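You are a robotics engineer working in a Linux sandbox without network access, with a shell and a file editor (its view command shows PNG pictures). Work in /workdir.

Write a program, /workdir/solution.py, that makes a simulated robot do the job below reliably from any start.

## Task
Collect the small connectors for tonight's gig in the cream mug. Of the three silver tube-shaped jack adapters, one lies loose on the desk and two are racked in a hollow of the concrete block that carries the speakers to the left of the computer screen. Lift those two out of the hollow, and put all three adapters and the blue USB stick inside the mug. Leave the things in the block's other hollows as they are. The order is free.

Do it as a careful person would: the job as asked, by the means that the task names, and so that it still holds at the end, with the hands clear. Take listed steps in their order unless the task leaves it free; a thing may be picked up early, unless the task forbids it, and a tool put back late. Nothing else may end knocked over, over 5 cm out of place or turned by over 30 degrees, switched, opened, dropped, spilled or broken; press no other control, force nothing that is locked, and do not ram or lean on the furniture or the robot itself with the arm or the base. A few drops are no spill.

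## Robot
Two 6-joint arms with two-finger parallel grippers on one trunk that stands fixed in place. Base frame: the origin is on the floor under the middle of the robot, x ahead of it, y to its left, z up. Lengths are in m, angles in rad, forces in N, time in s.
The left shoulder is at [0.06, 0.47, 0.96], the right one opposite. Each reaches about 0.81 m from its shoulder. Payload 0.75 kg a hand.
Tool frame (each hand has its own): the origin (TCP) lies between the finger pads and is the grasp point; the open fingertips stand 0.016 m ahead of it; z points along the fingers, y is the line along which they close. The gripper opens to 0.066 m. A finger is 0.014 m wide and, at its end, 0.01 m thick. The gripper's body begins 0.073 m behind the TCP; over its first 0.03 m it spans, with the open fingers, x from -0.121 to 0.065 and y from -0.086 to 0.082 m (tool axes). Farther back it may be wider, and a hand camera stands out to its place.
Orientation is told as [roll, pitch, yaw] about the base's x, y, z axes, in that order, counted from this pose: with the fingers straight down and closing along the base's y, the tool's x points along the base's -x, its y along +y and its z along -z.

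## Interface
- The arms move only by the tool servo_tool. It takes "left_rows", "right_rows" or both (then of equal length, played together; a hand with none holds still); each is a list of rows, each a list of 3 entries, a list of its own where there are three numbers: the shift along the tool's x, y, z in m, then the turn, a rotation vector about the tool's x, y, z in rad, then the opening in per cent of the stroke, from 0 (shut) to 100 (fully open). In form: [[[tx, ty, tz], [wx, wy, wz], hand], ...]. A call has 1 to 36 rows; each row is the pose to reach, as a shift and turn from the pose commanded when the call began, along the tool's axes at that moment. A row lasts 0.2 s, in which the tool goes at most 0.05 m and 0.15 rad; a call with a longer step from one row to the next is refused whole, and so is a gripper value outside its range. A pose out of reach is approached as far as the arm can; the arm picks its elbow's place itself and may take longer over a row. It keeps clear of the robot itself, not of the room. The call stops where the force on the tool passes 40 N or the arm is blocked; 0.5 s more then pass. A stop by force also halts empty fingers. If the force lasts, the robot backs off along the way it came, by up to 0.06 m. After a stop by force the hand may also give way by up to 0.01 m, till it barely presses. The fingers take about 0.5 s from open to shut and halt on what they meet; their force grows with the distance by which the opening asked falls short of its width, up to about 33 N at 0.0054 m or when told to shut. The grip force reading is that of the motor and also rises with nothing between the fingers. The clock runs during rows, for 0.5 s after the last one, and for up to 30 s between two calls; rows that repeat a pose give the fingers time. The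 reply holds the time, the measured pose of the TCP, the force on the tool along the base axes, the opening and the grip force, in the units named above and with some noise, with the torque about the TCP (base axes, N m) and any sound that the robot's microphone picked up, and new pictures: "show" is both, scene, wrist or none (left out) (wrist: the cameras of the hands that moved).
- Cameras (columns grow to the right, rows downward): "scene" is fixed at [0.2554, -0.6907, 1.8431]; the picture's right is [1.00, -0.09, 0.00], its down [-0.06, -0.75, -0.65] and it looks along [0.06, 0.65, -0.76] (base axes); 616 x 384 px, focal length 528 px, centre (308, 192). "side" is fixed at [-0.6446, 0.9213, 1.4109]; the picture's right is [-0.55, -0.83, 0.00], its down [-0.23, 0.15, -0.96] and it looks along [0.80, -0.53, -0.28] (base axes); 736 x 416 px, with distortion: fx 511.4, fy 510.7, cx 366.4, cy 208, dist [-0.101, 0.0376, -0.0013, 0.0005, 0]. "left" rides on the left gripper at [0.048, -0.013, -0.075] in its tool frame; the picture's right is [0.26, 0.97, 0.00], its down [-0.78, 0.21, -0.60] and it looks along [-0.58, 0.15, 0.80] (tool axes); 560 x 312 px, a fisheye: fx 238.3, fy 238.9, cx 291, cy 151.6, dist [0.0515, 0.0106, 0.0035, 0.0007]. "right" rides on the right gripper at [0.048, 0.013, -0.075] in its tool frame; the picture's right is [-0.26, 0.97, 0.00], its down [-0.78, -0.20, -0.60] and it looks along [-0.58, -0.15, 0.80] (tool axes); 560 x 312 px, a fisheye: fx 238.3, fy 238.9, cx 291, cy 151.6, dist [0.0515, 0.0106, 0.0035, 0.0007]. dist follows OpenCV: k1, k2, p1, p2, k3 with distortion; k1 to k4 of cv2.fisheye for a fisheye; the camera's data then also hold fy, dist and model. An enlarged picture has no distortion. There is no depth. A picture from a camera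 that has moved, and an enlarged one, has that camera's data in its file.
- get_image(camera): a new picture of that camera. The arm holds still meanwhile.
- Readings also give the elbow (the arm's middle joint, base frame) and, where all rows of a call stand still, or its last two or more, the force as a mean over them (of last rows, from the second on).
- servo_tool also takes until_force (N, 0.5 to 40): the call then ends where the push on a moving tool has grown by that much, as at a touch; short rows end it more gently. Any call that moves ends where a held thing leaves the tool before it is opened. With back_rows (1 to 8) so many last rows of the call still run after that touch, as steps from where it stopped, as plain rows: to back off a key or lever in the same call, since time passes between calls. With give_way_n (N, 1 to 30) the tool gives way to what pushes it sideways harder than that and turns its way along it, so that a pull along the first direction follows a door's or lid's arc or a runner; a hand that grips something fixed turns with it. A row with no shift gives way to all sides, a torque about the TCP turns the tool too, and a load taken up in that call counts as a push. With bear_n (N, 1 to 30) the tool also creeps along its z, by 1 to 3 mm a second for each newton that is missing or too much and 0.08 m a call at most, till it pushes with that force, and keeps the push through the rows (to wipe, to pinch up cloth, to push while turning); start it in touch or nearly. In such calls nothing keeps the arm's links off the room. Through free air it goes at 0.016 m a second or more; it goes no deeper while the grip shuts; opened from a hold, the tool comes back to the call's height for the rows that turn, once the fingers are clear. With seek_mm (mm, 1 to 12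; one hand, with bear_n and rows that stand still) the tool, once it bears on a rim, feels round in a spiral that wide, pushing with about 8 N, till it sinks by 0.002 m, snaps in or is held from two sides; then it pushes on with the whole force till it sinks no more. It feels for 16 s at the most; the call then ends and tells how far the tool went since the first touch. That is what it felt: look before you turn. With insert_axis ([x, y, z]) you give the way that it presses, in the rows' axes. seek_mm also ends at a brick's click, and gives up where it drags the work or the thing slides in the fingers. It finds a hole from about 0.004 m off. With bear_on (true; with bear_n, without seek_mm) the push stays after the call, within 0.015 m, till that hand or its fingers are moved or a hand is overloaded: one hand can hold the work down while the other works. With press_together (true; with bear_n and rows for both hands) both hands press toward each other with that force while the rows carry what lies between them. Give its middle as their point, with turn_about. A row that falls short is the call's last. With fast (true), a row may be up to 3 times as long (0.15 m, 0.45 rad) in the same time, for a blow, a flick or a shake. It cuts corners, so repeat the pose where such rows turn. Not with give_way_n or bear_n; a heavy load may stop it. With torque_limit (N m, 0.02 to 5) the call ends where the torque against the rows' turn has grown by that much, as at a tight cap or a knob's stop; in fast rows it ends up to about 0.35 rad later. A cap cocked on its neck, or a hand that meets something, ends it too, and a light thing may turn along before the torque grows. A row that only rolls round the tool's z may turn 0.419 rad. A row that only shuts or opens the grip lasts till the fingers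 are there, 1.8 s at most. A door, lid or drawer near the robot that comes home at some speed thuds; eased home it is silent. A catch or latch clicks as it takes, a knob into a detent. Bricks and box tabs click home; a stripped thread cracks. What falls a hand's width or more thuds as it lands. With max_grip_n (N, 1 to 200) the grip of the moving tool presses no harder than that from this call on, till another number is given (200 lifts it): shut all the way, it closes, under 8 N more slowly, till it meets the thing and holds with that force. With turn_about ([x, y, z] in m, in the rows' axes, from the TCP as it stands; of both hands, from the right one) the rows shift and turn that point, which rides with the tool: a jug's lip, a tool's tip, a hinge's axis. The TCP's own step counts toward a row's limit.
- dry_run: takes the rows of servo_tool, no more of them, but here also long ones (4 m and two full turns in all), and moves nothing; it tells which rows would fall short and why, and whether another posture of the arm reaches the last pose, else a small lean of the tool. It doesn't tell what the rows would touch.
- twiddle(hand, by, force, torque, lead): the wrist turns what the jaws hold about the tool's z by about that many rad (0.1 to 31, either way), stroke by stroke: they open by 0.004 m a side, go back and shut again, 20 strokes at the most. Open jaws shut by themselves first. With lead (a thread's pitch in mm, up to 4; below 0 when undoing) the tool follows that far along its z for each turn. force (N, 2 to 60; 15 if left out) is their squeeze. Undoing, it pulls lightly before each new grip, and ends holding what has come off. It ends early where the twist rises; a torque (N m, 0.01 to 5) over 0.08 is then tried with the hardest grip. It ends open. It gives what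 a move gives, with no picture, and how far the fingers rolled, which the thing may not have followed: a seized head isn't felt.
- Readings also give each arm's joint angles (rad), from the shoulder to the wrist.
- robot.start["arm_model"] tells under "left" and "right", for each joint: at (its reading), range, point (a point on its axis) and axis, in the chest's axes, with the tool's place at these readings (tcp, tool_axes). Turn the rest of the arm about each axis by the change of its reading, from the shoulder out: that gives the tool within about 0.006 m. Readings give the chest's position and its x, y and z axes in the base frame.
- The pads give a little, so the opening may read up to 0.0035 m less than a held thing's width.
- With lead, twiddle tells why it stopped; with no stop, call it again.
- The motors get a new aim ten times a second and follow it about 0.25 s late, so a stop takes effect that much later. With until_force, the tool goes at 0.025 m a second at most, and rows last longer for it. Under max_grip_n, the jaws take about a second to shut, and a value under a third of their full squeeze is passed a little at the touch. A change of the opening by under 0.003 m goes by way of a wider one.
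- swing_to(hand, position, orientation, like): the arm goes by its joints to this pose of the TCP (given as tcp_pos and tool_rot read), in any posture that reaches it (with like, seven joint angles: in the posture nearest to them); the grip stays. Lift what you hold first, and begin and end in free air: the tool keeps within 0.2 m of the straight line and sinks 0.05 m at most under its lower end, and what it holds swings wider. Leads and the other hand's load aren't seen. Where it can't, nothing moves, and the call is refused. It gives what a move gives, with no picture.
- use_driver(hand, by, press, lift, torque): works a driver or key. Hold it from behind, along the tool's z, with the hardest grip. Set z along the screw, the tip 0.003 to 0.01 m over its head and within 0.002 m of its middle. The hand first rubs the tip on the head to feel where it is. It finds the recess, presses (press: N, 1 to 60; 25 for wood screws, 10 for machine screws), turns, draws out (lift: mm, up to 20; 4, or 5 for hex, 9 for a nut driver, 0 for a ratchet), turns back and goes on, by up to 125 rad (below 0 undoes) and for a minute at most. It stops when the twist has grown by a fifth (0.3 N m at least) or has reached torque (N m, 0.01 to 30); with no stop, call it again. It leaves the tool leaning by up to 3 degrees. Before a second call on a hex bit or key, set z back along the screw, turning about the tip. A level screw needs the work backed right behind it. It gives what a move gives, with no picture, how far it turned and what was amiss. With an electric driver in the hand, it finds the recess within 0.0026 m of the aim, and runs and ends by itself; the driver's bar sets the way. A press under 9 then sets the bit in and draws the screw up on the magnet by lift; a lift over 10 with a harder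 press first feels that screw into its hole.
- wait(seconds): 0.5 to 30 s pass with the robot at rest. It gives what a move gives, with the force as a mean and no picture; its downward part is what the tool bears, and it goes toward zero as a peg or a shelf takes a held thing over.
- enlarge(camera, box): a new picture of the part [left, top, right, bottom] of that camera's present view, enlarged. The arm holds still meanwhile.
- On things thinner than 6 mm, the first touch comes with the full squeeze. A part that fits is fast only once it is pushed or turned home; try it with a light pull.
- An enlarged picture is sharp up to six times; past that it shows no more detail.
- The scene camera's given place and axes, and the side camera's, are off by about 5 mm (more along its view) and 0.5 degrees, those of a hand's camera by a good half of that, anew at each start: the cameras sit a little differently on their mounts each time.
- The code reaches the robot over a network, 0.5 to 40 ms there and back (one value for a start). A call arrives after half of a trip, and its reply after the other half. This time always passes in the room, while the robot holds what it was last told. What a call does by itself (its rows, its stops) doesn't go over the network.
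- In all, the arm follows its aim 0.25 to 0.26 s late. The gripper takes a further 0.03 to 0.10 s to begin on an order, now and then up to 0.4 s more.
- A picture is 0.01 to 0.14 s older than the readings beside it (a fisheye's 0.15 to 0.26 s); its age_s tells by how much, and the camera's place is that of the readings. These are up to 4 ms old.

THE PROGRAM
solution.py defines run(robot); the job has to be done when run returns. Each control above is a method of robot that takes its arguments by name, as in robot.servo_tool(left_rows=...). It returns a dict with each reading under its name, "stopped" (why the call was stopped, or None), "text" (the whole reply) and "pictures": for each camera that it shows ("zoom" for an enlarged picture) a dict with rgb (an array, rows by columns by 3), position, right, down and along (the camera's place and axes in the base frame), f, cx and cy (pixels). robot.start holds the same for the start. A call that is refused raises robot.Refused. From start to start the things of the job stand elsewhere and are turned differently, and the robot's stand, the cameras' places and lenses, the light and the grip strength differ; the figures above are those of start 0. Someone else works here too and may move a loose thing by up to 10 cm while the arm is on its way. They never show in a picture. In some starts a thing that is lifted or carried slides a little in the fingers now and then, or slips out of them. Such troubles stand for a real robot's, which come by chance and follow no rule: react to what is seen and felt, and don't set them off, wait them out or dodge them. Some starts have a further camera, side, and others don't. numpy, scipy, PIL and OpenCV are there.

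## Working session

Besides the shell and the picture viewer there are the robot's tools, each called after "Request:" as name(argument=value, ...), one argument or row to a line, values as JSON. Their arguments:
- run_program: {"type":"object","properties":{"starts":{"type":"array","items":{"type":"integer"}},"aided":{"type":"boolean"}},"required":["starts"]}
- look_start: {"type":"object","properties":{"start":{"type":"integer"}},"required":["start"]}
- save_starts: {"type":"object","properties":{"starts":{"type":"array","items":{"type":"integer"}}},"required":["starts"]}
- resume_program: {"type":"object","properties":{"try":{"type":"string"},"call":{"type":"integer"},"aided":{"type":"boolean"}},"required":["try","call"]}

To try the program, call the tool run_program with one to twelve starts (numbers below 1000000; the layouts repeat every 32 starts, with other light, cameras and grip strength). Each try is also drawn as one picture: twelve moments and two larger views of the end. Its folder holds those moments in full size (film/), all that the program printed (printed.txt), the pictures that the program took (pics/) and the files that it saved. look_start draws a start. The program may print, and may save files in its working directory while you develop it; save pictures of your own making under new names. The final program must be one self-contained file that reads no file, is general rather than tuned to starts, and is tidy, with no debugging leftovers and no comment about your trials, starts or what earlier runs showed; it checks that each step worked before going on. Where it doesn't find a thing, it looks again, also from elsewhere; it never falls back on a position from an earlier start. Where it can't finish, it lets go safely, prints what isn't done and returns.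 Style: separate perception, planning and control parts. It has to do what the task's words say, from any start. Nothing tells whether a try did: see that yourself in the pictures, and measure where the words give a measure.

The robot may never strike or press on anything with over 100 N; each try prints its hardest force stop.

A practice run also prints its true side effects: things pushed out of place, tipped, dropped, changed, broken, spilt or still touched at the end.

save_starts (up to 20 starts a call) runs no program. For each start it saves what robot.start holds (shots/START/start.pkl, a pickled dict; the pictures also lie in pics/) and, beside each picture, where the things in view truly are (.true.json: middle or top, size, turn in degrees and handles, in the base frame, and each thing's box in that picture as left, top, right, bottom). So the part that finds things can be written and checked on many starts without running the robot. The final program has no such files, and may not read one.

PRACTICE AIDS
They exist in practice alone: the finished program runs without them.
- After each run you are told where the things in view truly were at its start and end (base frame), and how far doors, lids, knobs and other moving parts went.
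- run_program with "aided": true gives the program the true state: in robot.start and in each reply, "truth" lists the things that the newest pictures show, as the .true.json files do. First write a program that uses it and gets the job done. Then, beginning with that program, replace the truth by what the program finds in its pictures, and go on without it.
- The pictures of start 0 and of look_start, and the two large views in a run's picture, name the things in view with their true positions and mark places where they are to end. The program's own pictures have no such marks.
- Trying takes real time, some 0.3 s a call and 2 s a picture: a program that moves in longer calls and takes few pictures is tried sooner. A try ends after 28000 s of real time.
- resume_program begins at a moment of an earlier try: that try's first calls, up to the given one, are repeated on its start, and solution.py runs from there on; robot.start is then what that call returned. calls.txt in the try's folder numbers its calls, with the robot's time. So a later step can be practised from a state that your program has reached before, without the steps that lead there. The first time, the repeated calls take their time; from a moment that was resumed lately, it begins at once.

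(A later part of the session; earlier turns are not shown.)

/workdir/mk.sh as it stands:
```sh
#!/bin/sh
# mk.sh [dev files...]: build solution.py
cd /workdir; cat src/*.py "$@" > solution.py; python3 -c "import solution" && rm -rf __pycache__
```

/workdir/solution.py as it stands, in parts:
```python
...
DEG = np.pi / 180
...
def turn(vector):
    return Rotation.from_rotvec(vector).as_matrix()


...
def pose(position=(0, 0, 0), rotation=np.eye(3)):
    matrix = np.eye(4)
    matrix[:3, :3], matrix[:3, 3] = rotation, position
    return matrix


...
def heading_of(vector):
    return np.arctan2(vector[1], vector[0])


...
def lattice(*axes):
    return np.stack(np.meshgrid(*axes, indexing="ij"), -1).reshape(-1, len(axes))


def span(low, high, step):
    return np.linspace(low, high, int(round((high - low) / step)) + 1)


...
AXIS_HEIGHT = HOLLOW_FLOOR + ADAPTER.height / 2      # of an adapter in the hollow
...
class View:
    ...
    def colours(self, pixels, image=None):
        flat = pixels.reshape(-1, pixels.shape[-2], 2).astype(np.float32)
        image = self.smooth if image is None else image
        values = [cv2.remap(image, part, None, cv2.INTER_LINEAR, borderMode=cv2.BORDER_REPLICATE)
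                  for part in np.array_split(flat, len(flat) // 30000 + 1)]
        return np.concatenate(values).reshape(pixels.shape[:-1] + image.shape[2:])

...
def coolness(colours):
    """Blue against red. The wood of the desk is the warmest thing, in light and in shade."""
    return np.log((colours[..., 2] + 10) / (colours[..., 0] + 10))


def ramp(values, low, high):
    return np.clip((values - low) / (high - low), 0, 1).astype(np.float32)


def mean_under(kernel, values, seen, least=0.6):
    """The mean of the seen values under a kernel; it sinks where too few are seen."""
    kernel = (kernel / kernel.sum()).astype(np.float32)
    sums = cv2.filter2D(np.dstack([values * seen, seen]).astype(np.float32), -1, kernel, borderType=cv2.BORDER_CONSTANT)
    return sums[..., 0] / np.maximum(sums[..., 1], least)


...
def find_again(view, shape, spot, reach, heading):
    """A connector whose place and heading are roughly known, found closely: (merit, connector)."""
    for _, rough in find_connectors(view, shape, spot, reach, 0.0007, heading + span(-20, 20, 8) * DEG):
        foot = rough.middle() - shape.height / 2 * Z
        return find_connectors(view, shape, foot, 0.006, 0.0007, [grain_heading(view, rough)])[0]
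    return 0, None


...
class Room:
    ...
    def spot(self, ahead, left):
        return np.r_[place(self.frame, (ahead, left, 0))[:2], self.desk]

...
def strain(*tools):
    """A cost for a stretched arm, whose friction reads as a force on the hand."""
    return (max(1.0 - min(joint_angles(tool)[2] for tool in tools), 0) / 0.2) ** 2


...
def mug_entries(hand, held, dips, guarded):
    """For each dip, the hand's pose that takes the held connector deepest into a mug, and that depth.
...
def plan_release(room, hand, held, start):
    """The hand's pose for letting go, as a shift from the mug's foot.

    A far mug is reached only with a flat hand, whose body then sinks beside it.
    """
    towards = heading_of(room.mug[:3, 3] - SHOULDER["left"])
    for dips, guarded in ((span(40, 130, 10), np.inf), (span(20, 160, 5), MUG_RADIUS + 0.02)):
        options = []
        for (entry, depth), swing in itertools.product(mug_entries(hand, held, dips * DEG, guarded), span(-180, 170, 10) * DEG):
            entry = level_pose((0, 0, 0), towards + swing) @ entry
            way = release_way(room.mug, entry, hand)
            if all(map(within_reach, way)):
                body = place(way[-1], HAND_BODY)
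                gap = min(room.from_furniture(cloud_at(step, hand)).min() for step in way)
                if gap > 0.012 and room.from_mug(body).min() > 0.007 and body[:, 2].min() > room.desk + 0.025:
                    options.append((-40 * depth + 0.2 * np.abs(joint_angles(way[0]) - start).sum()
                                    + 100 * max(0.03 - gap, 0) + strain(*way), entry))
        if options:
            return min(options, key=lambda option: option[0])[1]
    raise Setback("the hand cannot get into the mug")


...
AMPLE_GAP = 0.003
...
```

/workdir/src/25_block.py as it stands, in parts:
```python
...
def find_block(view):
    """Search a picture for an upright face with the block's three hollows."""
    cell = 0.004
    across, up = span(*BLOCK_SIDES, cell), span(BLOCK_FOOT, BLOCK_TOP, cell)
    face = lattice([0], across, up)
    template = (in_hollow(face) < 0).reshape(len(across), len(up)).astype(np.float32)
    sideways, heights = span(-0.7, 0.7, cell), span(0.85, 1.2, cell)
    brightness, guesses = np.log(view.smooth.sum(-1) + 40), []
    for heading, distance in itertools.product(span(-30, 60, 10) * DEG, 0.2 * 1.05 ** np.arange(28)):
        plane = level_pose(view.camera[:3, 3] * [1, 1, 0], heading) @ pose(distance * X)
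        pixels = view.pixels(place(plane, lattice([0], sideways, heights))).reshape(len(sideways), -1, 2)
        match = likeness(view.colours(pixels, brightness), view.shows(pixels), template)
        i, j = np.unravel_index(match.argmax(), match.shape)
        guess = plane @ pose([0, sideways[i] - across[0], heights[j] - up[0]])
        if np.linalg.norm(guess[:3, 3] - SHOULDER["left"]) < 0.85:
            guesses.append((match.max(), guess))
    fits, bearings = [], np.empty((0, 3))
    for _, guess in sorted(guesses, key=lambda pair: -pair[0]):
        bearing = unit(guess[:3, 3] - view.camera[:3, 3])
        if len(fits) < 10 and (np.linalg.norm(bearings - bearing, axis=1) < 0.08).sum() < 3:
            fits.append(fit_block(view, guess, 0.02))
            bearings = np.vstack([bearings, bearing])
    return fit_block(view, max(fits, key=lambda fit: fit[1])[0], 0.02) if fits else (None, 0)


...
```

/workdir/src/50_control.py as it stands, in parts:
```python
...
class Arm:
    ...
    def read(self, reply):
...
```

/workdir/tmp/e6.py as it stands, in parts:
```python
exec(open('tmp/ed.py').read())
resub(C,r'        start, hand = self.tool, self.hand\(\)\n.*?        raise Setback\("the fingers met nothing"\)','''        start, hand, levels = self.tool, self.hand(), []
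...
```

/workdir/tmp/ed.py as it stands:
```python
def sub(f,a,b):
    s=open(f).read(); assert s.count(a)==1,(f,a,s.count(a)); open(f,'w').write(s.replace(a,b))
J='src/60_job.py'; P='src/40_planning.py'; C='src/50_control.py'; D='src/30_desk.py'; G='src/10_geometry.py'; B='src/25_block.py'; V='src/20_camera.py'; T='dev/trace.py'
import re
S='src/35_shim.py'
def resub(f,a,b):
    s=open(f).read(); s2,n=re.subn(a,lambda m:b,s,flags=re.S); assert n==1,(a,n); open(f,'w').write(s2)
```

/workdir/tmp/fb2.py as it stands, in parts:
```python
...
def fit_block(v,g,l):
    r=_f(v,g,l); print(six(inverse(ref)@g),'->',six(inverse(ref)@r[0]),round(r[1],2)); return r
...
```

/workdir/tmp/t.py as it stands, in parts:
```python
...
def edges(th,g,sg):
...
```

```bash
cd /workdir; cat > tmp/e1.py <<'E'
exec(open('tmp/ed.py').read())
sub(B,'''    return fit_block(view, max(fits, key=lambda fit: fit[1])[0], 0.02) if fits else (None, 0)
''','''    block, merit = max(fits, key=lambda fit: fit[1], default=(None, 0))
    for _ in range(2 if fits else 0):
        block, merit = fit_block(view, block, 0.02)
    return block, merit
''')
E
python3 tmp/e1.py; awk 'length>120{print FILENAME": "FNR": "$0}' src/*.py; cat src/10_geometry.py src/35_shim.py
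```

```text
src/25_block.py: 96:     places = lattice(span(-0.02, 0.135, 0.002), span(-0.035, 0.035, 0.0005), AXIS_HEIGHT + span(-0.0005, 0.0005, 0.0005))
src/30_desk.py: 44:     return ramp(coolness(colours) - wood, 0.25, 0.6) * ramp(colours[..., 1], 90, 190) * (colours[..., 0] > colours[..., 2])
src/30_desk.py: 82:     rays = lattice(steps, steps, [0]).reshape(len(steps), -1, 1, 3) + np.outer(span(-0.3, 0.3, 0.15) * shape.height, sight / sight[2])
src/35_shim.py: 29:     within, beyond = (np.maximum(ramp(-coolness(side), 0.7, 1.2), ramp(side[..., 1], 170, 230)) for side in (inside, outside))
src/35_shim.py: 78:         merits.append(mean_under(outside < 0, orange, seen, 0.8) - mean_under(abs(outside - 0.007) < 0.004, orange, seen))
src/40_planning.py: 62: DETOURS = ((0, 0), (0.1, 0), (0.2, 0), (0.2, 0.2), (0.35, 0.1), (0.35, 0.35), (0.5, 0), (0.5, 0.3))   # shoulder up, elbow in
src/40_planning.py: 177:     axes = turn(np.outer(skew, Z)) @ turn(np.outer(lean, X)) @ turn(np.outer(back, Z)) @ turn(np.outer(np.pi / 2 + dip, Y))
src/40_planning.py: 269:         for (entry, depth), swing in itertools.product(mug_entries(hand, held, dips * DEG, guarded), span(-180, 170, 10) * DEG):
src/40_planning.py: 330:             totals = costs + 600 * np.maximum(AMPLE_GAP - gaps, 0) + 1.5 * abs(yaw) + abs(dip - best_dip) + strain(tool) / 2
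src/60_job.py: 287:         """Grip the shim's end by its edges. If the hand cannot get square to that end, it rakes the shim nearer first."""
src/60_job.py: 412:         merit, found = find_again(view, connector.shape, np.r_[spot[:2], desk], reach, heading_of(connector.pose[:3, 0]))
"""Collect three jack adapters and a USB stick in the mug.

The left arm does the work. Its readings are a few degrees off, so every close
move is steered by the hand camera, against the outline of a known shape.
An adapter that lies too deep in the hollow for the fingers is first drawn
forward with the wooden shim, which the right arm fetches and puts back.
The parts are: geometry, perception, planning, control and the job itself.
Lengths are in m, angles in rad; a pose is a 4 x 4 matrix.
"""
import contextlib
import dataclasses
import functools
import itertools

import cv2
import numpy as np
from scipy.spatial.transform import Rotation

# =============================================================================
# Geometry: poses, the arm, and the shapes of the hand and of the things
# =============================================================================

X, Y, Z = np.eye(3)
DEG = np.pi / 180
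FINGERS_DOWN = np.diag([-1.0, 1.0, -1.0])


def unit(vector):
    return vector / np.linalg.norm(vector, axis=-1, keepdims=True)


def turn(vector):
    return Rotation.from_rotvec(vector).as_matrix()


def turn_vector(rotation):
    return Rotation.from_matrix(rotation).as_rotvec()


def pose(position=(0, 0, 0), rotation=np.eye(3)):
    matrix = np.eye(4)
    matrix[:3, :3], matrix[:3, 3] = rotation, position
    return matrix


def nudge(change):
    """The pose for six numbers: a shift and a rotation vector."""
    return pose(change[:3], turn(change[3:6]))


def level_pose(position, heading):
    return pose(position, turn(heading * Z))


def inverse(matrix):
    return pose(-matrix[:3, 3] @ matrix[:3, :3], matrix[:3, :3].T)


def place(matrix, points):
    return np.asarray(points) @ matrix[:3, :3].T + matrix[:3, 3]


def shifted(matrix, shift):
    return pose(shift) @ matrix


def heading_of(vector):
    return np.arctan2(vector[1], vector[0])


def pointing(heading, dip, roll=0.0):
    """Tool axes with the fingers along a heading, dipped below the level.

    At roll 0 the fingers close sideways and the camera hangs below them.
    """
    return turn(heading * Z) @ turn((np.pi / 2 + dip) * Y) @ turn(roll * Z)


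def straight_line(start, end, step, angle_step=None, first=False):
    """Poses from just after start, or with first from start itself, up to end."""
    shift, twist = end[:3, 3] - start[:3, 3], turn_vector(start[:3, :3].T @ end[:3, :3])
    count = int(max(np.linalg.norm(shift) / step, np.linalg.norm(twist) / (angle_step or 4 * step))) + 1
    return [pose(start[:3, 3] + share * shift, start[:3, :3] @ turn(share * twist))
            for share in np.linspace(0, 1, count + 1)[0 if first else 1:]]


def lattice(*axes):
    return np.stack(np.meshgrid(*axes, indexing="ij"), -1).reshape(-1, len(axes))


def span(low, high, step):
    return np.linspace(low, high, int(round((high - low) / step)) + 1)


def around(points, distance):
    """Six points round each of these."""
    return (points[:, None] + distance * np.array([X, Y, Z, -X, -Y, -Z])).reshape(-1, 3)


def run_lengths(curve):
    return np.r_[0, np.cumsum(np.linalg.norm(np.diff(curve, axis=0), axis=1))]


def resampled(values, curve, step):
    """Values that belong to the points of a curve, taken at even steps along it."""
    run = run_lengths(curve)
    return np.column_stack([np.interp(np.arange(0, run[-1], step), run, column) for column in values.T])


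def box_points(low, high, step):
    """Points all over the faces of a box; step is one length, or one for each axis."""
    counts = (np.subtract(high, low) / step).astype(int) + 2
    points = lattice(*map(np.linspace, low, high, counts))
    return points[((points == low) | (points == high)).any(1)]


def corner_distance(*beyond):
    """The signed distance from a solid, given how far a point is beyond each of its faces."""
    beyond = np.array(np.broadcast_arrays(*beyond))
    return np.linalg.norm(np.maximum(beyond, 0), axis=0) + np.minimum(beyond.max(0), 0)


def box_distance(points, low, high):
    return corner_distance(*np.moveaxis(np.maximum(low - points, points - high), -1, 0))


def circle(radius, height=0.0, count=48):
    angle = np.arange(count) * 2 * np.pi / count
    return np.column_stack([radius * np.cos(angle), radius * np.sin(angle), height + 0 * angle])


# --- the arm -----------------------------------------------------------------

SHOULDER = {"left": np.array([0.06, 0.47, 0.96]), "right": np.array([0.06, -0.47, 0.96])}
UPPER_ARM = np.array([0.0596, 0.0, 0.3])
FOREARM = 0.3
WRIST_TO_TCP = 0.1997
JOINT_LOW = np.array([-3.054, -1.815, 0.035, -3.054, -1.833, -3.054])
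JOINT_HIGH = np.array([3.054, 1.222, 3.107, 3.054, 2.199, 3.054])


def arm_points(joints, side="left"):
    """The elbow, the wrist and the tool pose for six joint angles."""
    upper = turn(-joints[0] * Z) @ turn(joints[1] * Y)
    fore = upper @ turn(joints[2] * Y)
    tool = fore @ turn(-joints[3] * Z) @ turn(joints[4] * Y) @ turn(-joints[5] * Z)
    elbow = SHOULDER[side] + upper @ UPPER_ARM
    wrist = elbow + FOREARM * fore[:, 2]
    return elbow, wrist, pose(wrist + WRIST_TO_TCP * tool[:, 2], tool)


def tool_pose(joints, side="left"):
    return arm_points(joints, side)[2]


def joint_angles(tool, side="left"):
    """The joint angles of the elbow-up posture for a tool pose, or None."""
    wrist = tool[:3, 3] - WRIST_TO_TCP * tool[:3, 2] - SHOULDER[side]
    upper = np.linalg.norm(UPPER_ARM)
    cosine = (wrist @ wrist - upper ** 2 - FOREARM ** 2) / (2 * upper * FOREARM)
    if abs(cosine) > 1:
        return None
    bend, crank = np.arccos(cosine), np.arctan2(UPPER_ARM[0], UPPER_ARM[2])
    lean = (np.arctan2(np.hypot(*wrist[:2]), wrist[2])
            - np.arctan2(FOREARM * np.sin(bend), upper + FOREARM * cosine))
    heading = heading_of(wrist)
    rest = (turn(heading * Z) @ turn((lean + bend) * Y)).T @ tool[:3, :3]
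    return np.array([-heading, lean - crank, bend + crank, -np.arctan2(rest[1, 2], rest[0, 2]),
                     np.arccos(np.clip(rest[2, 2], -1, 1)), -np.arctan2(rest[2, 1], -rest[2, 0])])


# --- the hand (tool frame) ---------------------------------------------------

STROKE = 0.066
TIP = np.array([0.0, 0.0, 0.016])           # midway between the fingertips
HEEL = TIP + 0.007 * X                      # the tips' edge on the camera's side
CAMERA = np.array([0.048, -0.013, -0.075])
FREE_SIGHT = unit(np.array([-0.27, 0.06, 0.96]))    # the middle of what it sees past the fingers
HAND_BODY = np.vstack([
    box_points((-0.022, -0.082, -0.103), (0.022, 0.082, -0.073), 0.02),     # the fingers' rail
    box_points((-0.121, -0.025, -0.135), (-0.03, 0.025, -0.09), 0.02),      # the bracket
    box_points((0.02, -0.028, -0.095), (0.066, 0.002, -0.068), 0.02),       # the camera
    *[circle(0.038, -back, 10) for back in (0.12, 0.15, 0.18, 0.21)]])      # the wrist
FINGER = np.vstack([        # the room that a finger needs, with y counted from its inner face
    box_points((-0.007, 0, -0.016), (0.007, 0.01, 0.016), (0.02, 0.03, 0.003)),
    box_points((-0.0083, 0, -0.021), (0.0083, 0.0163, -0.016), (0.02, 0.03, 0.003)),
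    box_points((-0.0183, 0, -0.042), (0.0156, 0.0242, -0.021), (0.02, 0.03, 0.003)),
    box_points((-0.028, 0, -0.073), (0.027, 0.028, -0.042), (0.02, 0.03, 0.016))])


def fingers(opening):
    return np.vstack([(FINGER + opening / 2 * Y) * [1, side, 1] for side in (1, -1)])


def hand_points(opening):
    return np.vstack([fingers(opening), HAND_BODY])


def finger_edge(back, opening, finger, camera_side, outer):
    """Points on one of the four long edges that a finger shows, so far back from its tip."""
    back = np.asarray(back, float)
    x = 0.0093 + 0.195 * back if camera_side else -0.0007 - 0.365 * back
    y = 0.0003 + 0.442 * back if outer else -0.0002 + 0.098 * back
    return TIP + np.column_stack([x, finger * (opening / 2 + y), -back])


def finger_hull(opening, finger):
    """Points round all that a finger hides."""
    back = span(0, 0.054, 0.003)
    edges = [finger_edge(back, opening, finger, *kind) for kind in itertools.product((True, False), repeat=2)]
    root = lattice((-0.0272, 0.0275), (0.007, 0.017, 0.027), (-0.045, -0.05, -0.055))
    foot = lattice((-0.0237, 0.0183), (0.008, 0.027), (-0.062, -0.071))
    return np.vstack(edges + [(np.vstack([root, foot]) + opening / 2 * Y) * [1, finger, 1]])


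# --- the block (its frame: x into the hollows, y to the left, z up; the origin
#     is on the floor of the leftmost hollow, in the middle of its mouth) ------

HOLLOWS = ((0.0, 0.0407), (-0.1082, 0.0425), (-0.2173, 0.0412))     # middle, half width
HOLLOW_HEIGHT = 0.0498
HOLLOW_FILLET = 0.0167
HOLLOW_FLOOR = 0.0008
HOLLOW_ROOM = ((-1, -0.0415, HOLLOW_FLOOR), (1, 0.0415, 0.0486))    # what the leftmost one leaves the fingers
BLOCK_SIDES = (-0.305, 0.0916)
BLOCK_FOOT, BLOCK_TOP = -0.022, 0.070


def hollow_outline(middle, half_width, step=0.003):
    """The mouth of a hollow, as a closed run of points."""
    corners = []
    for quarter, (left, up) in enumerate(((1, 1), (-1, 1), (-1, -1), (1, -1))):
        angle = np.linspace(quarter, quarter + 1, 12) * np.pi / 2
        centre = np.array([left * (half_width - HOLLOW_FILLET), up * (HOLLOW_HEIGHT / 2 - HOLLOW_FILLET)])
        corners.append(centre + HOLLOW_FILLET * np.column_stack([np.cos(angle), np.sin(angle)]))
    loop = np.vstack(corners + corners[:1])[:49] + [middle, HOLLOW_HEIGHT / 2]
    return np.insert(resampled(loop, loop, step), 0, 0, axis=1)


def in_hollow(points):
    """How far points in the block's frame are inside the nearest hollow's walls."""
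    up = np.abs(points[..., 2] - HOLLOW_HEIGHT / 2) - HOLLOW_HEIGHT / 2 + HOLLOW_FILLET
    return np.max([HOLLOW_FILLET - corner_distance(np.abs(points[..., 1] - middle) - half_width + HOLLOW_FILLET, up)
                   for middle, half_width in HOLLOWS], axis=0)


# --- the workplace (its frame: the block's origin, turned square to the desk) -

BLOCK_SKEW = 28 * DEG
DESK_LEVEL = -0.194
DESK_CORNER = (-0.283, 0.098)       # its front left one
FURNITURE = (       # turn, low corner, high corner
    (BLOCK_SKEW, (0.0, BLOCK_SIDES[0], BLOCK_FOOT), (0.3, BLOCK_SIDES[1], 0.8)),    # block and speakers
    (0.0, (0.0, -1.5, -0.05), (0.5, 0.11, -0.015)),                                 # shelf
    (0.0, (0.0, 0.07, -0.2), (0.5, 0.11, -0.02)),                                   # its side
    (0.0, (0.19, -1.5, -0.05), (0.5, -0.2, 0.8)),                                   # screen
    (12 * DEG, (-0.085, -0.013, -0.2), (0.02, 0.09, -0.098)),                       # recorder
    (0.0, (-0.085, -1.5, -0.2), (0.2, -0.355, -0.13)),                              # audio interface
    (0.0, (-0.205, -1.5, -0.2), (0.0, -0.52, -0.17)))                               # keyboard


# --- the mug (its frame: x towards the handle, the origin under its middle) ---

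MUG_HEIGHT, MUG_RADIUS, MUG_BORE = 0.095, 0.039, 0.0355
HANDLE_BOX = ((0.0, -0.009, 0.018), (0.078, 0.009, 0.088))
HANDLE_LOOP = np.array([(0.05, 0, 0.08), (0.06, 0, 0.078), (0.068, 0, 0.07), (0.072, 0, 0.056), (0.068, 0, 0.042)])


# --- the connectors (frame: x along the thing, z up; the origin is in the
#     middle of the blunt end) -------------------------------------------------

@dataclasses.dataclass(frozen=True)
class Shape:
    """A thick body with a thin plug."""
    name: str
    length: float
    body_length: float
    width: float
    height: float
    plug_width: float
    grips: tuple        # where along it the fingers may take it, best first
    blue: bool

    def parts(self):
        """The body's and the plug's box."""
        body, plug = np.array([0, self.width, self.height]) / 2, np.array([0, self.plug_width, self.height / 2]) / 2
        return (-body, body + self.body_length * X), (self.body_length * X - plug, plug + self.length * X)

    def points(self, step=0.02):
        return np.vstack([box_points(low, high, (step, 0.02, 0.02)) for low, high in self.parts()])


ADAPTER = Shape("jack adapter", 0.048, 0.018, 0.0125, 0.0113, 0.0064, (0.01,), False)
STICK = Shape("USB stick", 0.052, 0.040, 0.018, 0.009, 0.012, (0.021, 0.012, 0.029), True)
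SHIM = Shape("wooden shim", 0.13, 0.13, 0.018, 0.003, 0.0, (), False)
AXIS_HEIGHT = HOLLOW_FLOOR + ADAPTER.height / 2      # of an adapter in the hollow
BARREL_RADIUS, SOCKET_RADIUS = 0.006, 0.0018


@dataclasses.dataclass
class Item:
    shape: Shape
    pose: np.ndarray

    def points(self, step=0.02):
        return place(self.pose, self.shape.points(step))

    def at(self, along):
        return place(self.pose, along * X)

    def middle(self):
        return self.at(self.shape.length / 2)

    def ground(self):
        """The level on which it lies."""
        return self.pose[2, 3] - self.shape.height / 2

    def seen_from(self, frame):
        return Item(self.shape, inverse(frame) @ self.pose)


def ring(radius, first=0.0, last=2 * np.pi, count=32):
    """Points of a circle round the x axis, counted from the top."""
    angle = np.linspace(first, last, count, endpoint=False) + (last - first) / count / 2
    return radius * np.column_stack([0 * angle, np.sin(angle), np.cos(angle)])


# --- the wooden shim (frame: x from its round end to its square one, z up) ----

def shim_rim(step=0.001):
    """Points all round the shim, and the outward normals there."""
    corners, normals = [], []
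    for quarter, radius in enumerate((0.0035, 0.0075, 0.0075, 0.0035)):
        outward = circle(1, count=16)[np.arange(4 * quarter, 4 * quarter + 5) % 16]
        centre = SHIM.length / 2 * X + np.sign(outward[2]) * (np.array([SHIM.length, SHIM.width, 0]) / 2 - radius)
        corners.append(centre + radius * outward)
        normals.append(outward)
    loop, outward = (np.vstack(part + part[:1])[:21] for part in (corners, normals))
    return resampled(loop, loop, step), resampled(outward, loop, step)


def shim_edges(camera, count=72):
    """The shim's silhouette for a camera in its frame, in even steps as seen from there; its normals point outwards."""
    points, outward = shim_rim()
    facing = np.tanh(20 * (unit(camera - points) * outward).sum(1))
    points[:, 2] = -facing * np.sign(camera[2]) * SHIM.height / 2
    sights = unit(points - camera)
    return resampled(points, sights, run_lengths(sights)[-1] / count)[::1 if camera[2] < 0 else -1]


def shim_step(inside, outside):
    """The strength of an edge round orange wood, which may glare white, from 0 to 1."""
    paler = np.maximum((inside - outside) @ [1, 0, -1], 0)
    within, beyond = (np.maximum(ramp(-coolness(side), 0.7, 1.2), ramp(side[..., 1], 170, 230)) for side in (inside, outside))
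    return np.maximum(paler / (paler + 8 + 0.1 * inside[..., 0]), within * (1 - beyond) * colour_step(inside, outside))


def fit_shim(view, guess, spread, pivot=SHIM.length / 2 * X):
    """The shim's pose from its outline, and the merit of the fit. spread and pivot count in its own frame."""
    edges = shim_edges(place(inverse(guess), view.camera[:3, 3]))

    def moved(change):
        return guess @ pose(pivot) @ nudge(change) @ pose(-pivot)

    change, merit = fit_outline([view], lambda view, change: [view.pixels(place(moved(change), edges))],
                                spread, (0.045, 0.03, 0.02, 0.014, 0.01, 0.007, 0.005), shim_step)
    return moved(change), merit


def follow_shim(view, guess, leeway):
    """The shim's pose near a guess, and the merit of the fit."""
    camera, middle = view.camera[:3, 3], place(guess, SHIM.length / 2 * X)
    edges, sight = shim_edges(place(inverse(guess), camera))[::2], unit(middle - camera)
    across, steps, tilts = unit(np.cross(sight, guess[:3, 0])), span(-leeway, leeway, 0.003), span(-8, 8, 4) * DEG
    shifts = lattice(steps, steps) @ [across, np.cross(sight, across)]
    gap, trials = 0.002 * view.focal[0] / np.linalg.norm(middle - camera), []
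    for nearer, yaw, pitch in lattice(span(-leeway, leeway, 0.018), tilts, tilts):
        trial = pose(middle - nearer * sight, guess[:3, :3] @ turn((0, pitch, yaw))) @ pose(-SHIM.length / 2 * X)
        support = edge_support(view, [view.pixels(place(trial, edges) + shifts[:, None])], gap, shim_step)
        trials.append((support.max(), shifted(trial, shifts[support.argmax()])))
    trials.sort(key=lambda pair: -pair[0])
    fits = [fit_shim(view, trial, [0.01] * 3 + [0.04, 0.07, 0.07]) for _, trial in trials[:6]]
    return max(fits, key=lambda fit: fit[1])


def fit_held_shim(view, guess):
    """The pose of the shim in the fingers, where it can pivot but hardly slide; and the merit of the fit."""
    pivot = place(inverse(guess) @ view.hand, TIP / 2)
    trials = [guess @ pose(pivot, turn(pitch * Y)) @ pose(-pivot) for pitch in span(-12, 12, 3) * DEG]
    return max((fit_shim(view, trial, [0.001, 0.001, 0.0007, 0.01, 0.05, 0.01], pivot) for trial in trials),
               key=lambda fit: fit[1])


def find_shim(view, spot, reach):
    """The shim, lying within reach of a point of the shelf with its round end to the right; and the merit."""
    cell, margin = 0.002, 0.076
    places, colours, seen = top_view(view, spot, reach + margin, cell)
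    orange = ramp(narrow_parts(colours[..., 0] - colours[..., 2], 0.03 / cell), 10, 50)
    steps, headings, merits = span(-margin, margin, cell), span(0, 176, 4) * DEG, []
    for heading in headings:
        local = lattice(steps, steps, [0]).reshape(len(steps), -1, 3) @ turn(heading * Z)
        outside = box_distance(local + SHIM.length / 2 * X, *SHIM.parts()[0])
        merits.append(mean_under(outside < 0, orange, seen, 0.8) - mean_under(abs(outside - 0.007) < 0.004, orange, seen))
    which, *best = np.unravel_index(np.argmax(merits), np.shape(merits))
    return follow_shim(view, level_pose(places[tuple(best)], headings[which]) @ pose(-SHIM.length / 2 * X), 0.04)
```

```bash
cd /workdir; rm -rf tmp/src_c14; cp -r src tmp/src_c14; cat > tmp/e1.py <<'E'
exec(open('tmp/ed.py').read())
sub(B,'''    places = lattice(span(-0.02, 0.135, 0.002), span(-0.035, 0.035, 0.0005), AXIS_HEIGHT + span(-0.0005, 0.0005, 0.0005))
''','''    heights = AXIS_HEIGHT + span(-0.0005, 0.0005, 0.0005)
    places = lattice(span(-0.02, 0.135, 0.002), span(-0.035, 0.035, 0.0005), heights)
''')
sub(D,'''    return ramp(coolness(colours) - wood, 0.25, 0.6) * ramp(colours[..., 1], 90, 190) * (colours[..., 0] > colours[..., 2])
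''','''    red, green, blue = np.moveaxis(colours, -1, 0)
    return ramp(coolness(colours) - wood, 0.25, 0.6) * ramp(green, 90, 190) * (red > blue)
''')
sub(D,'''    rays = lattice(steps, steps, [0]).reshape(len(steps), -1, 1, 3) + np.outer(span(-0.3, 0.3, 0.15) * shape.height, sight / sight[2])
''','''    ray = np.outer(span(-0.3, 0.3, 0.15) * shape.height, sight / sight[2])
    rays = lattice(steps, steps, [0]).reshape(len(steps), -1, 1, 3) + ray
''')
sub(S,'''    within, beyond = (np.maximum(ramp(-coolness(side), 0.7, 1.2), ramp(side[..., 1], 170, 230)) for side in (inside, outside))
''','''    within, beyond = (np.maximum(ramp(-coolness(side), 0.7, 1.2), ramp(side[..., 1], 170, 230))
                      for side in (inside, outside))
''')
sub(S,'''        merits.append(mean_under(outside < 0, orange, seen, 0.8) - mean_under(abs(outside - 0.007) < 0.004, orange, seen))
''','''        beside = np.abs(outside - 0.007) < 0.004
        merits.append(mean_under(outside < 0, orange, seen, 0.8) - mean_under(beside, orange, seen))
''')
sub(P,'''DETOURS = ((0, 0), (0.1, 0), (0.2, 0), (0.2, 0.2), (0.35, 0.1), (0.35, 0.35), (0.5, 0), (0.5, 0.3))   # shoulder up, elbow in
''','''DETOURS = (     # how far the shoulder goes up and the elbow in
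    (0, 0), (0.1, 0), (0.2, 0), (0.2, 0.2), (0.35, 0.1), (0.35, 0.35), (0.5, 0), (0.5, 0.3))
''')
sub(P,'''    axes = turn(np.outer(skew, Z)) @ turn(np.outer(lean, X)) @ turn(np.outer(back, Z)) @ turn(np.outer(np.pi / 2 + dip, Y))
''','''    axes = (turn(np.outer(skew, Z)) @ turn(np.outer(lean, X))
            @ turn(np.outer(back, Z)) @ turn(np.outer(np.pi / 2 + dip, Y)))
''')
sub(P,'''        options = []
        for (entry, depth), swing in itertools.product(mug_entries(hand, held, dips * DEG, guarded), span(-180, 170, 10) * DEG):
''','''        entries, options = mug_entries(hand, held, dips * DEG, guarded), []
        for (entry, depth), swing in itertools.product(entries, span(-180, 170, 10) * DEG):
''')
sub(P,'''            totals = costs + 600 * np.maximum(AMPLE_GAP - gaps, 0) + 1.5 * abs(yaw) + abs(dip - best_dip) + strain(tool) / 2
''','''            awkward = 1.5 * abs(yaw) + abs(dip - best_dip) + strain(tool) / 2
            totals = costs + 600 * np.maximum(AMPLE_GAP - gaps, 0) + awkward
''')
sub(J,'''"""Grip the shim's end by its edges. If the hand cannot get square to that end, it rakes the shim nearer first."""''',
'''"""Grip the shim's end by its edges; if the hand cannot get square to it, rake the shim nearer first."""''')
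sub(J,'''        merit, found = find_again(view, connector.shape, np.r_[spot[:2], desk], reach, heading_of(connector.pose[:3, 0]))
''','''        heading = heading_of(connector.pose[:3, 0])
        merit, found = find_again(view, connector.shape, np.r_[spot[:2], desk], reach, heading)
''')
E
python3 tmp/e1.py; awk 'length>120{print FILENAME": "FNR": "$0}' src/*.py; ./mk.sh; python3 -m pyflakes solution.py 2>&1 | head; ./mk.sh dev/trace.py; python3 -c "import ast;ast.parse(open('solution.py').read())"
```

```text
python3.13: No module named pyflakes
```

Request:
run_program(
  starts=[329,304,305,306,307,308,309,310,311,312,313,314],
  aided=true,
)

```text
start 329: the program ran to its end; ended at 421 s after 227 calls; force stops 0; side effects: none; picture: runs/066_start329/film.png
truly, at the start (base frame, m): mug middle [0.485, 0.039, 0.847], turned -140.0 degrees; jack adapter middle [0.714, 0.3, 1.0], turned -60.0 degrees; jack adapter middle [0.524, 0.18, 0.806], turned -90.0 degrees; usb stick middle [0.596, 0.12, 0.804], turned -90.0 degrees; ctrl key middle [0.49, -0.239, 0.807], slid to -0.0 (shut 0.0, open 0.002); piano g 2 key middle [0.442, -0.093, 0.73], turned to -0.0 degrees (shut 0.0, open 3.0); piano f 2 key middle [0.441, -0.069, 0.73], turned to -0.0 degrees (shut 0.0, open 3.0); fn key middle [0.489, -0.263, 0.807], slid to -0.0 (shut 0.0, open 0.002); piano a 2 key middle [0.442, -0.117, 0.73], turned to -0.0 degrees (shut 0.0, open 3.0); piano e 2 key middle [0.442, -0.047, 0.73], turned to -0.0 degrees (shut 0.0, open 3.0); shift key middle [0.508, -0.249, 0.809], slid to -0.0 (shut 0.0, open 0.002); piano b 2 key middle [0.441, -0.141, 0.73], turned to -0.0 degrees (shut 0.0, open 3.0); piano d 2 key middle [0.443, -0.022,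 0.731], turned to -0.0 degrees (shut 0.0, open 3.0); piano c 3 key middle [0.442, -0.163, 0.73], turned to -0.0 degrees (shut 0.0, open 3.0); piano c 2 key middle [0.442, 0.002, 0.73], turned to -0.0 degrees (shut 0.0, open 3.0); alt key middle [0.489, -0.286, 0.807], slid to -0.0 (shut 0.0, open 0.002)
truly, at the end (base frame, m): mug middle [0.485, 0.039, 0.847], turned -140.0 degrees; jack adapter middle [0.49, 0.05, 0.813], turned 58.0 degrees; usb stick middle [0.508, 0.062, 0.82], turned -108.0 degrees; recorder play button middle [0.618, 0.31, 0.875], slid to -0.0 (shut 0.0, open 0.002); recorder check button middle [0.614, 0.328, 0.875], slid to -0.0 (shut 0.0, open 0.002); recorder record button middle [0.622, 0.292, 0.875], slid to -0.0 (shut 0.0, open 0.002); recorder new button middle [0.61, 0.346, 0.875], slid to -0.0 (shut 0.0, open 0.002); recorder power button middle [0.606, 0.364, 0.875], slid to -0.0 (shut 0.0, open 0.002); portable recorder middle [0.638, 0.333, 0.848], turned -78.0 degrees; pocket tuner middle [0.761, 0.226, 1.013], turned -59.0 degrees; right key middle [0.482, -0.549, 0.807], slid to -0.0 (shut 0.0, open 0.002); down key middle [0.482, -0.53, 0.807], slid to -0.0 (shut 0.0, open 0.002); pad 0 key middle [0.481, -0.581, 0.807], slid to -0.0 (shut 0.0, open 0.002); piano c 2 key middle [0.442, 0.002, 0.73], turned to -0.0 degrees (shut 0.0, open 3.0); left key middle [0.483, -0.511, 0.807], slid to -0.0 (shut 0.0, open 0.002); pad dot key middle [0.48, -0.609, 0.807], slid to -0.0 (shut 0.0, open 0.002)
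truly, parts that move: ctrl key slides from 0 (shut) to 2 (open) mm: -0 at the start, -0 to -0 on the way, -0 at the end; piano g 2 key turns from 0 (shut) to 3 (open) degrees: -0 at the start, -0 to -0 on the way, -0 at the end; piano f 2 key turns from 0 (shut) to 3 (open) degrees: -0 at the start, -0 to -0 on the way, -0 at the end; fn key slides from 0 (shut) to 2 (open) mm: -0 at the start, -0 to -0 on the way, -0 at the end; piano a 2 key turns from 0 (shut) to 3 (open) degrees: -0 at the start, -0 to -0 on the way, -0 at the end; piano e 2 key turns from 0 (shut) to 3 (open) degrees: -0 at the start, -0 to -0 on the way, -0 at the end; shift key slides from 0 (shut) to 2 (open) mm: -0 at the start, -0 to -0 on the way, -0 at the end; piano b 2 key turns from 0 (shut) to 3 (open) degrees: -0 at the start, -0 to -0 on the way, -0 at the end
A jack adapter is in the mug.
A jack adapter is in the mug.
A jack adapter is in the mug.
A USB stick is in the mug.
All four connectors are in the mug.
calls 227 pics 58 cpu 77

start 304: the program ran to its end; ended at 392 s after 203 calls; force stops 0; side effects: none; picture: runs/066_start304/film.png
truly, at the start (base frame, m): jack adapter middle [0.692, 0.633, 1.0], turned -58.0 degrees; mug middle [0.477, 0.374, 0.847], turned -111.0 degrees; jack adapter middle [0.714, 0.6, 1.0], turned -60.0 degrees; jack adapter middle [0.524, 0.48, 0.806], turned -90.0 degrees; usb stick middle [0.596, 0.42, 0.804], turned -90.0 degrees; synth c 3 key middle [0.454, -0.523, 0.834], turned to -0.0 degrees (shut 0.0, open 3.0); synth d 3 key middle [0.455, -0.546, 0.834], turned to -0.0 degrees (shut 0.0, open 3.0); synth e 3 key middle [0.454, -0.569, 0.834], turned to -0.0 degrees (shut 0.0, open 3.0); synth c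 sharp 3 key middle [0.492, -0.533, 0.841], turned to -0.0 degrees (shut 0.0, open 3.0); synth f 3 key middle [0.453, -0.588, 0.834], turned to -0.0 degrees (shut 0.0, open 3.0); synth d sharp 3 key middle [0.492, -0.559, 0.841], turned to -0.0 degrees (shut 0.0, open 3.0); synth g 3 key middle [0.454, -0.611, 0.834], turned to -0.0 degrees (shut 0.0, open 3.0); synth f sharp 3 key middle [0.492, -0.597, 0.841], turned to -0.0 degrees (shut 0.0, open 3.0); synth a 3 key middle [0.454, -0.633, 0.834], turned to -0.0 degrees (shut 0.0, open 3.0); wrist rest middle [0.496, -0.433, 0.812], turned -90.0 degrees; synth g sharp 3 key middle [0.492, -0.622, 0.841], turned to -0.0 degrees (shut 0.0, open 3.0)
truly, at the end (base frame, m): jack adapter middle [0.48, 0.398, 0.812], turned 9.0 degrees; mug middle [0.477, 0.374, 0.847], turned -111.0 degrees; jack adapter middle [0.495, 0.4, 0.813], turned -158.0 degrees; jack adapter middle [0.479, 0.402, 0.818], turned 63.0 degrees; usb stick middle [0.476, 0.373, 0.83], turned -26.0 degrees; ctrl key middle [0.49, 0.061, 0.807], slid to -0.0 (shut 0.0, open 0.002); piano f 2 key middle [0.441, 0.231, 0.73], turned to -0.0 degrees (shut 0.0, open 3.0); piano e 2 key middle [0.442, 0.254, 0.73], turned to -0.0 degrees (shut 0.0, open 3.0); piano g 2 key middle [0.442, 0.208, 0.73], turned to -0.0 degrees (shut 0.0, open 3.0); piano d 2 key middle [0.443, 0.278, 0.731], turned to -0.0 degrees (shut 0.0, open 3.0); piano a 2 key middle [0.442, 0.183, 0.73], turned to -0.0 degrees (shut 0.0, open 3.0); piano c 2 key middle [0.442, 0.302, 0.73], turned to -0.0 degrees (shut 0.0, open 3.0); fn key middle [0.489, 0.037, 0.807], slid to -0.0 (shut 0.0, open 0.002); shift key middle [0.508, 0.051, 0.809], slid to -0.0 (shut 0.0, open 0.002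); piano b 2 key middle [0.441, 0.16, 0.73], turned to -0.0 degrees (shut 0.0, open 3.0); piano c 3 key middle [0.442, 0.137, 0.73], turned to -0.0 degrees (shut 0.0, open 3.0)
truly, parts that move: synth c 3 key turns from 0 (shut) to 3 (open) degrees: -0 at the start, -0 to -0 on the way, -0 at the end; synth d 3 key turns from 0 (shut) to 3 (open) degrees: -0 at the start, -0 to -0 on the way, -0 at the end; synth e 3 key turns from 0 (shut) to 3 (open) degrees: -0 at the start, -0 to -0 on the way, -0 at the end; synth c sharp 3 key turns from 0 (shut) to 3 (open) degrees: -0 at the start, -0 to -0 on the way, -0 at the end; synth f 3 key turns from 0 (shut) to 3 (open) degrees: -0 at the start, -0 to -0 on the way, -0 at the end; synth d sharp 3 key turns from 0 (shut) to 3 (open) degrees: -0 at the start, -0 to -0 on the way, -0 at the end; synth g 3 key turns from 0 (shut) to 3 (open) degrees: -0 at the start, -0 to -0 on the way, -0 at the end; synth f sharp 3 key turns from 0 (shut) to 3 (open) degrees: -0 at the start, -0 to -0 on the way, -0 at the end
A jack adapter is in the mug.
A jack adapter is in the mug.
A jack adapter is in the mug.
A USB stick is in the mug.
All four connectors are in the mug.
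calls 203 pics 56 cpu 81

start 305: the program ran to its end; ended at 1265 s after 447 calls; force stops 0; side effects: none; picture: runs/066_start305/film.png
truly, at the start (base frame, m): jack adapter middle [0.642, 0.283, 1.0], turned -58.0 degrees; mug middle [0.415, 0.053, 0.847], turned 3.0 degrees; jack adapter middle [0.664, 0.25, 1.0], turned -60.0 degrees; jack adapter middle [0.474, 0.13, 0.806], turned -90.0 degrees; usb stick middle [0.546, 0.07, 0.804], turned -90.0 degrees; floor lamp switch middle [0.585, 0.93, 0.991], turned to 24.0 degrees (shut 0.0, open 24.0); piano d 2 key middle [0.393, -0.072, 0.731], turned to -0.0 degrees (shut 0.0, open 3.0); piano c 2 key middle [0.392, -0.048, 0.73], turned to -0.0 degrees (shut 0.0, open 3.0); piano e 2 key middle [0.392, -0.097, 0.73], turned to -0.0 degrees (shut 0.0, open 3.0); piano f 2 key middle [0.391, -0.119, 0.73], turned to -0.0 degrees (shut 0.0, open 3.0); piano g 2 key middle [0.392, -0.143, 0.73], turned to -0.0 degrees (shut 0.0, open 3.0); piano a 2 key middle [0.392, -0.167, 0.73], turned to -0.0 degrees (shut 0.0, open 3.0); piano b 2 key middle [0.391, -0.191, 0.73], turned to -0.0 degrees (shut 0.0, open 3.0); ctrl key middle [0.44, -0.289, 0.807], slid to -0.0 (shut 0.0, open 0.002); interface link button middle [0.575, -0.129, 0.836], slid to -0.0 (shut 0.0, open 0.002); piano c 3 key middle [0.392, -0.213, 0.73], turned to -0.0 degrees (shut 0.0, open 3.0)
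truly, at the end (base frame, m): jack adapter middle [0.475, 0.057, 0.813], turned 81.0 degrees; mug middle [0.487, 0.046, 0.847], turned 5.0 degrees; jack adapter middle [0.468, 0.039, 0.812], turned 125.0 degrees; jack adapter middle [0.461, 0.047, 0.815], turned 77.0 degrees; usb stick middle [0.558, 0.048, 0.804], turned -64.0 degrees; recorder power button middle [0.556, 0.314, 0.875], slid to -0.0 (shut 0.0, open 0.002); recorder new button middle [0.56, 0.296, 0.875], slid to -0.0 (shut 0.0, open 0.002); recorder check button middle [0.564, 0.278, 0.875], slid to -0.0 (shut 0.0, open 0.002); recorder play button middle [0.568, 0.26, 0.875], slid to -0.0 (shut 0.0, open 0.002); recorder record button middle [0.572, 0.242, 0.875], slid to -0.0 (shut 0.0, open 0.002); portable recorder middle [0.588, 0.283, 0.848], turned -78.0 degrees; pocket tuner middle [0.711, 0.176, 1.013], turned -59.0 degrees; left key middle [0.433, -0.561, 0.807], slid to -0.0 (shut 0.0, open 0.002); down key middle [0.432, -0.58, 0.807], slid to -0.0 (shut 0.0, open 0.002); ctrl key middle [0.433, -0.529, 0.807], slid to -0.0 (shut 0.0, open 0.002); right key middle [0.432, -0.599, 0.807], slid to -0.0 (shut 0.0, open 0.002)
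truly, parts that move: floor lamp switch turns from 0 (shut) to 24 (open) degrees: 24 at the start, 24 to 24 on the way, 24 at the end; piano d 2 key turns from 0 (shut) to 3 (open) degrees: -0 at the start, -0 to -0 on the way, -0 at the end; piano c 2 key turns from 0 (shut) to 3 (open) degrees: -0 at the start, -0 to -0 on the way, -0 at the end; piano e 2 key turns from 0 (shut) to 3 (open) degrees: -0 at the start, -0 to -0 on the way, -0 at the end; piano f 2 key turns from 0 (shut) to 3 (open) degrees: -0 at the start, -0 to -0 on the way, -0 at the end; piano g 2 key turns from 0 (shut) to 3 (open) degrees: -0 at the start, -0 to -0 on the way, -0 at the end; piano a 2 key turns from 0 (shut) to 3 (open) degrees: -0 at the start, -0 to -0 on the way, -0 at the end; piano b 2 key turns from 0 (shut) to 3 (open) degrees: -0 at the start, -0 to -0 on the way, -0 at the end
A jack adapter is in the mug.
A jack adapter is in the mug.
A jack adapter is in the mug.
Setback: the fingers did not get the USB stick
Setback: the hand has no room at the USB stick
Setback: the hand has no room at the USB stick
Setback: the hand has no room at the USB stick
Setback: the hand has no room at the USB stick
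Setback: the hand has no room at the USB stick
Setback: the hand has no room at the USB stick
Setback: the hand has no room at the USB stick
Setback: the hand has no room at the USB stick
Setback: the hand has no room at the USB stick
Setback: the hand has no room at the USB stick
Setback: the hand has no room at the USB stick
Setback: the hand has no room at the USB stick
Setback: the hand has no room at the USB stick
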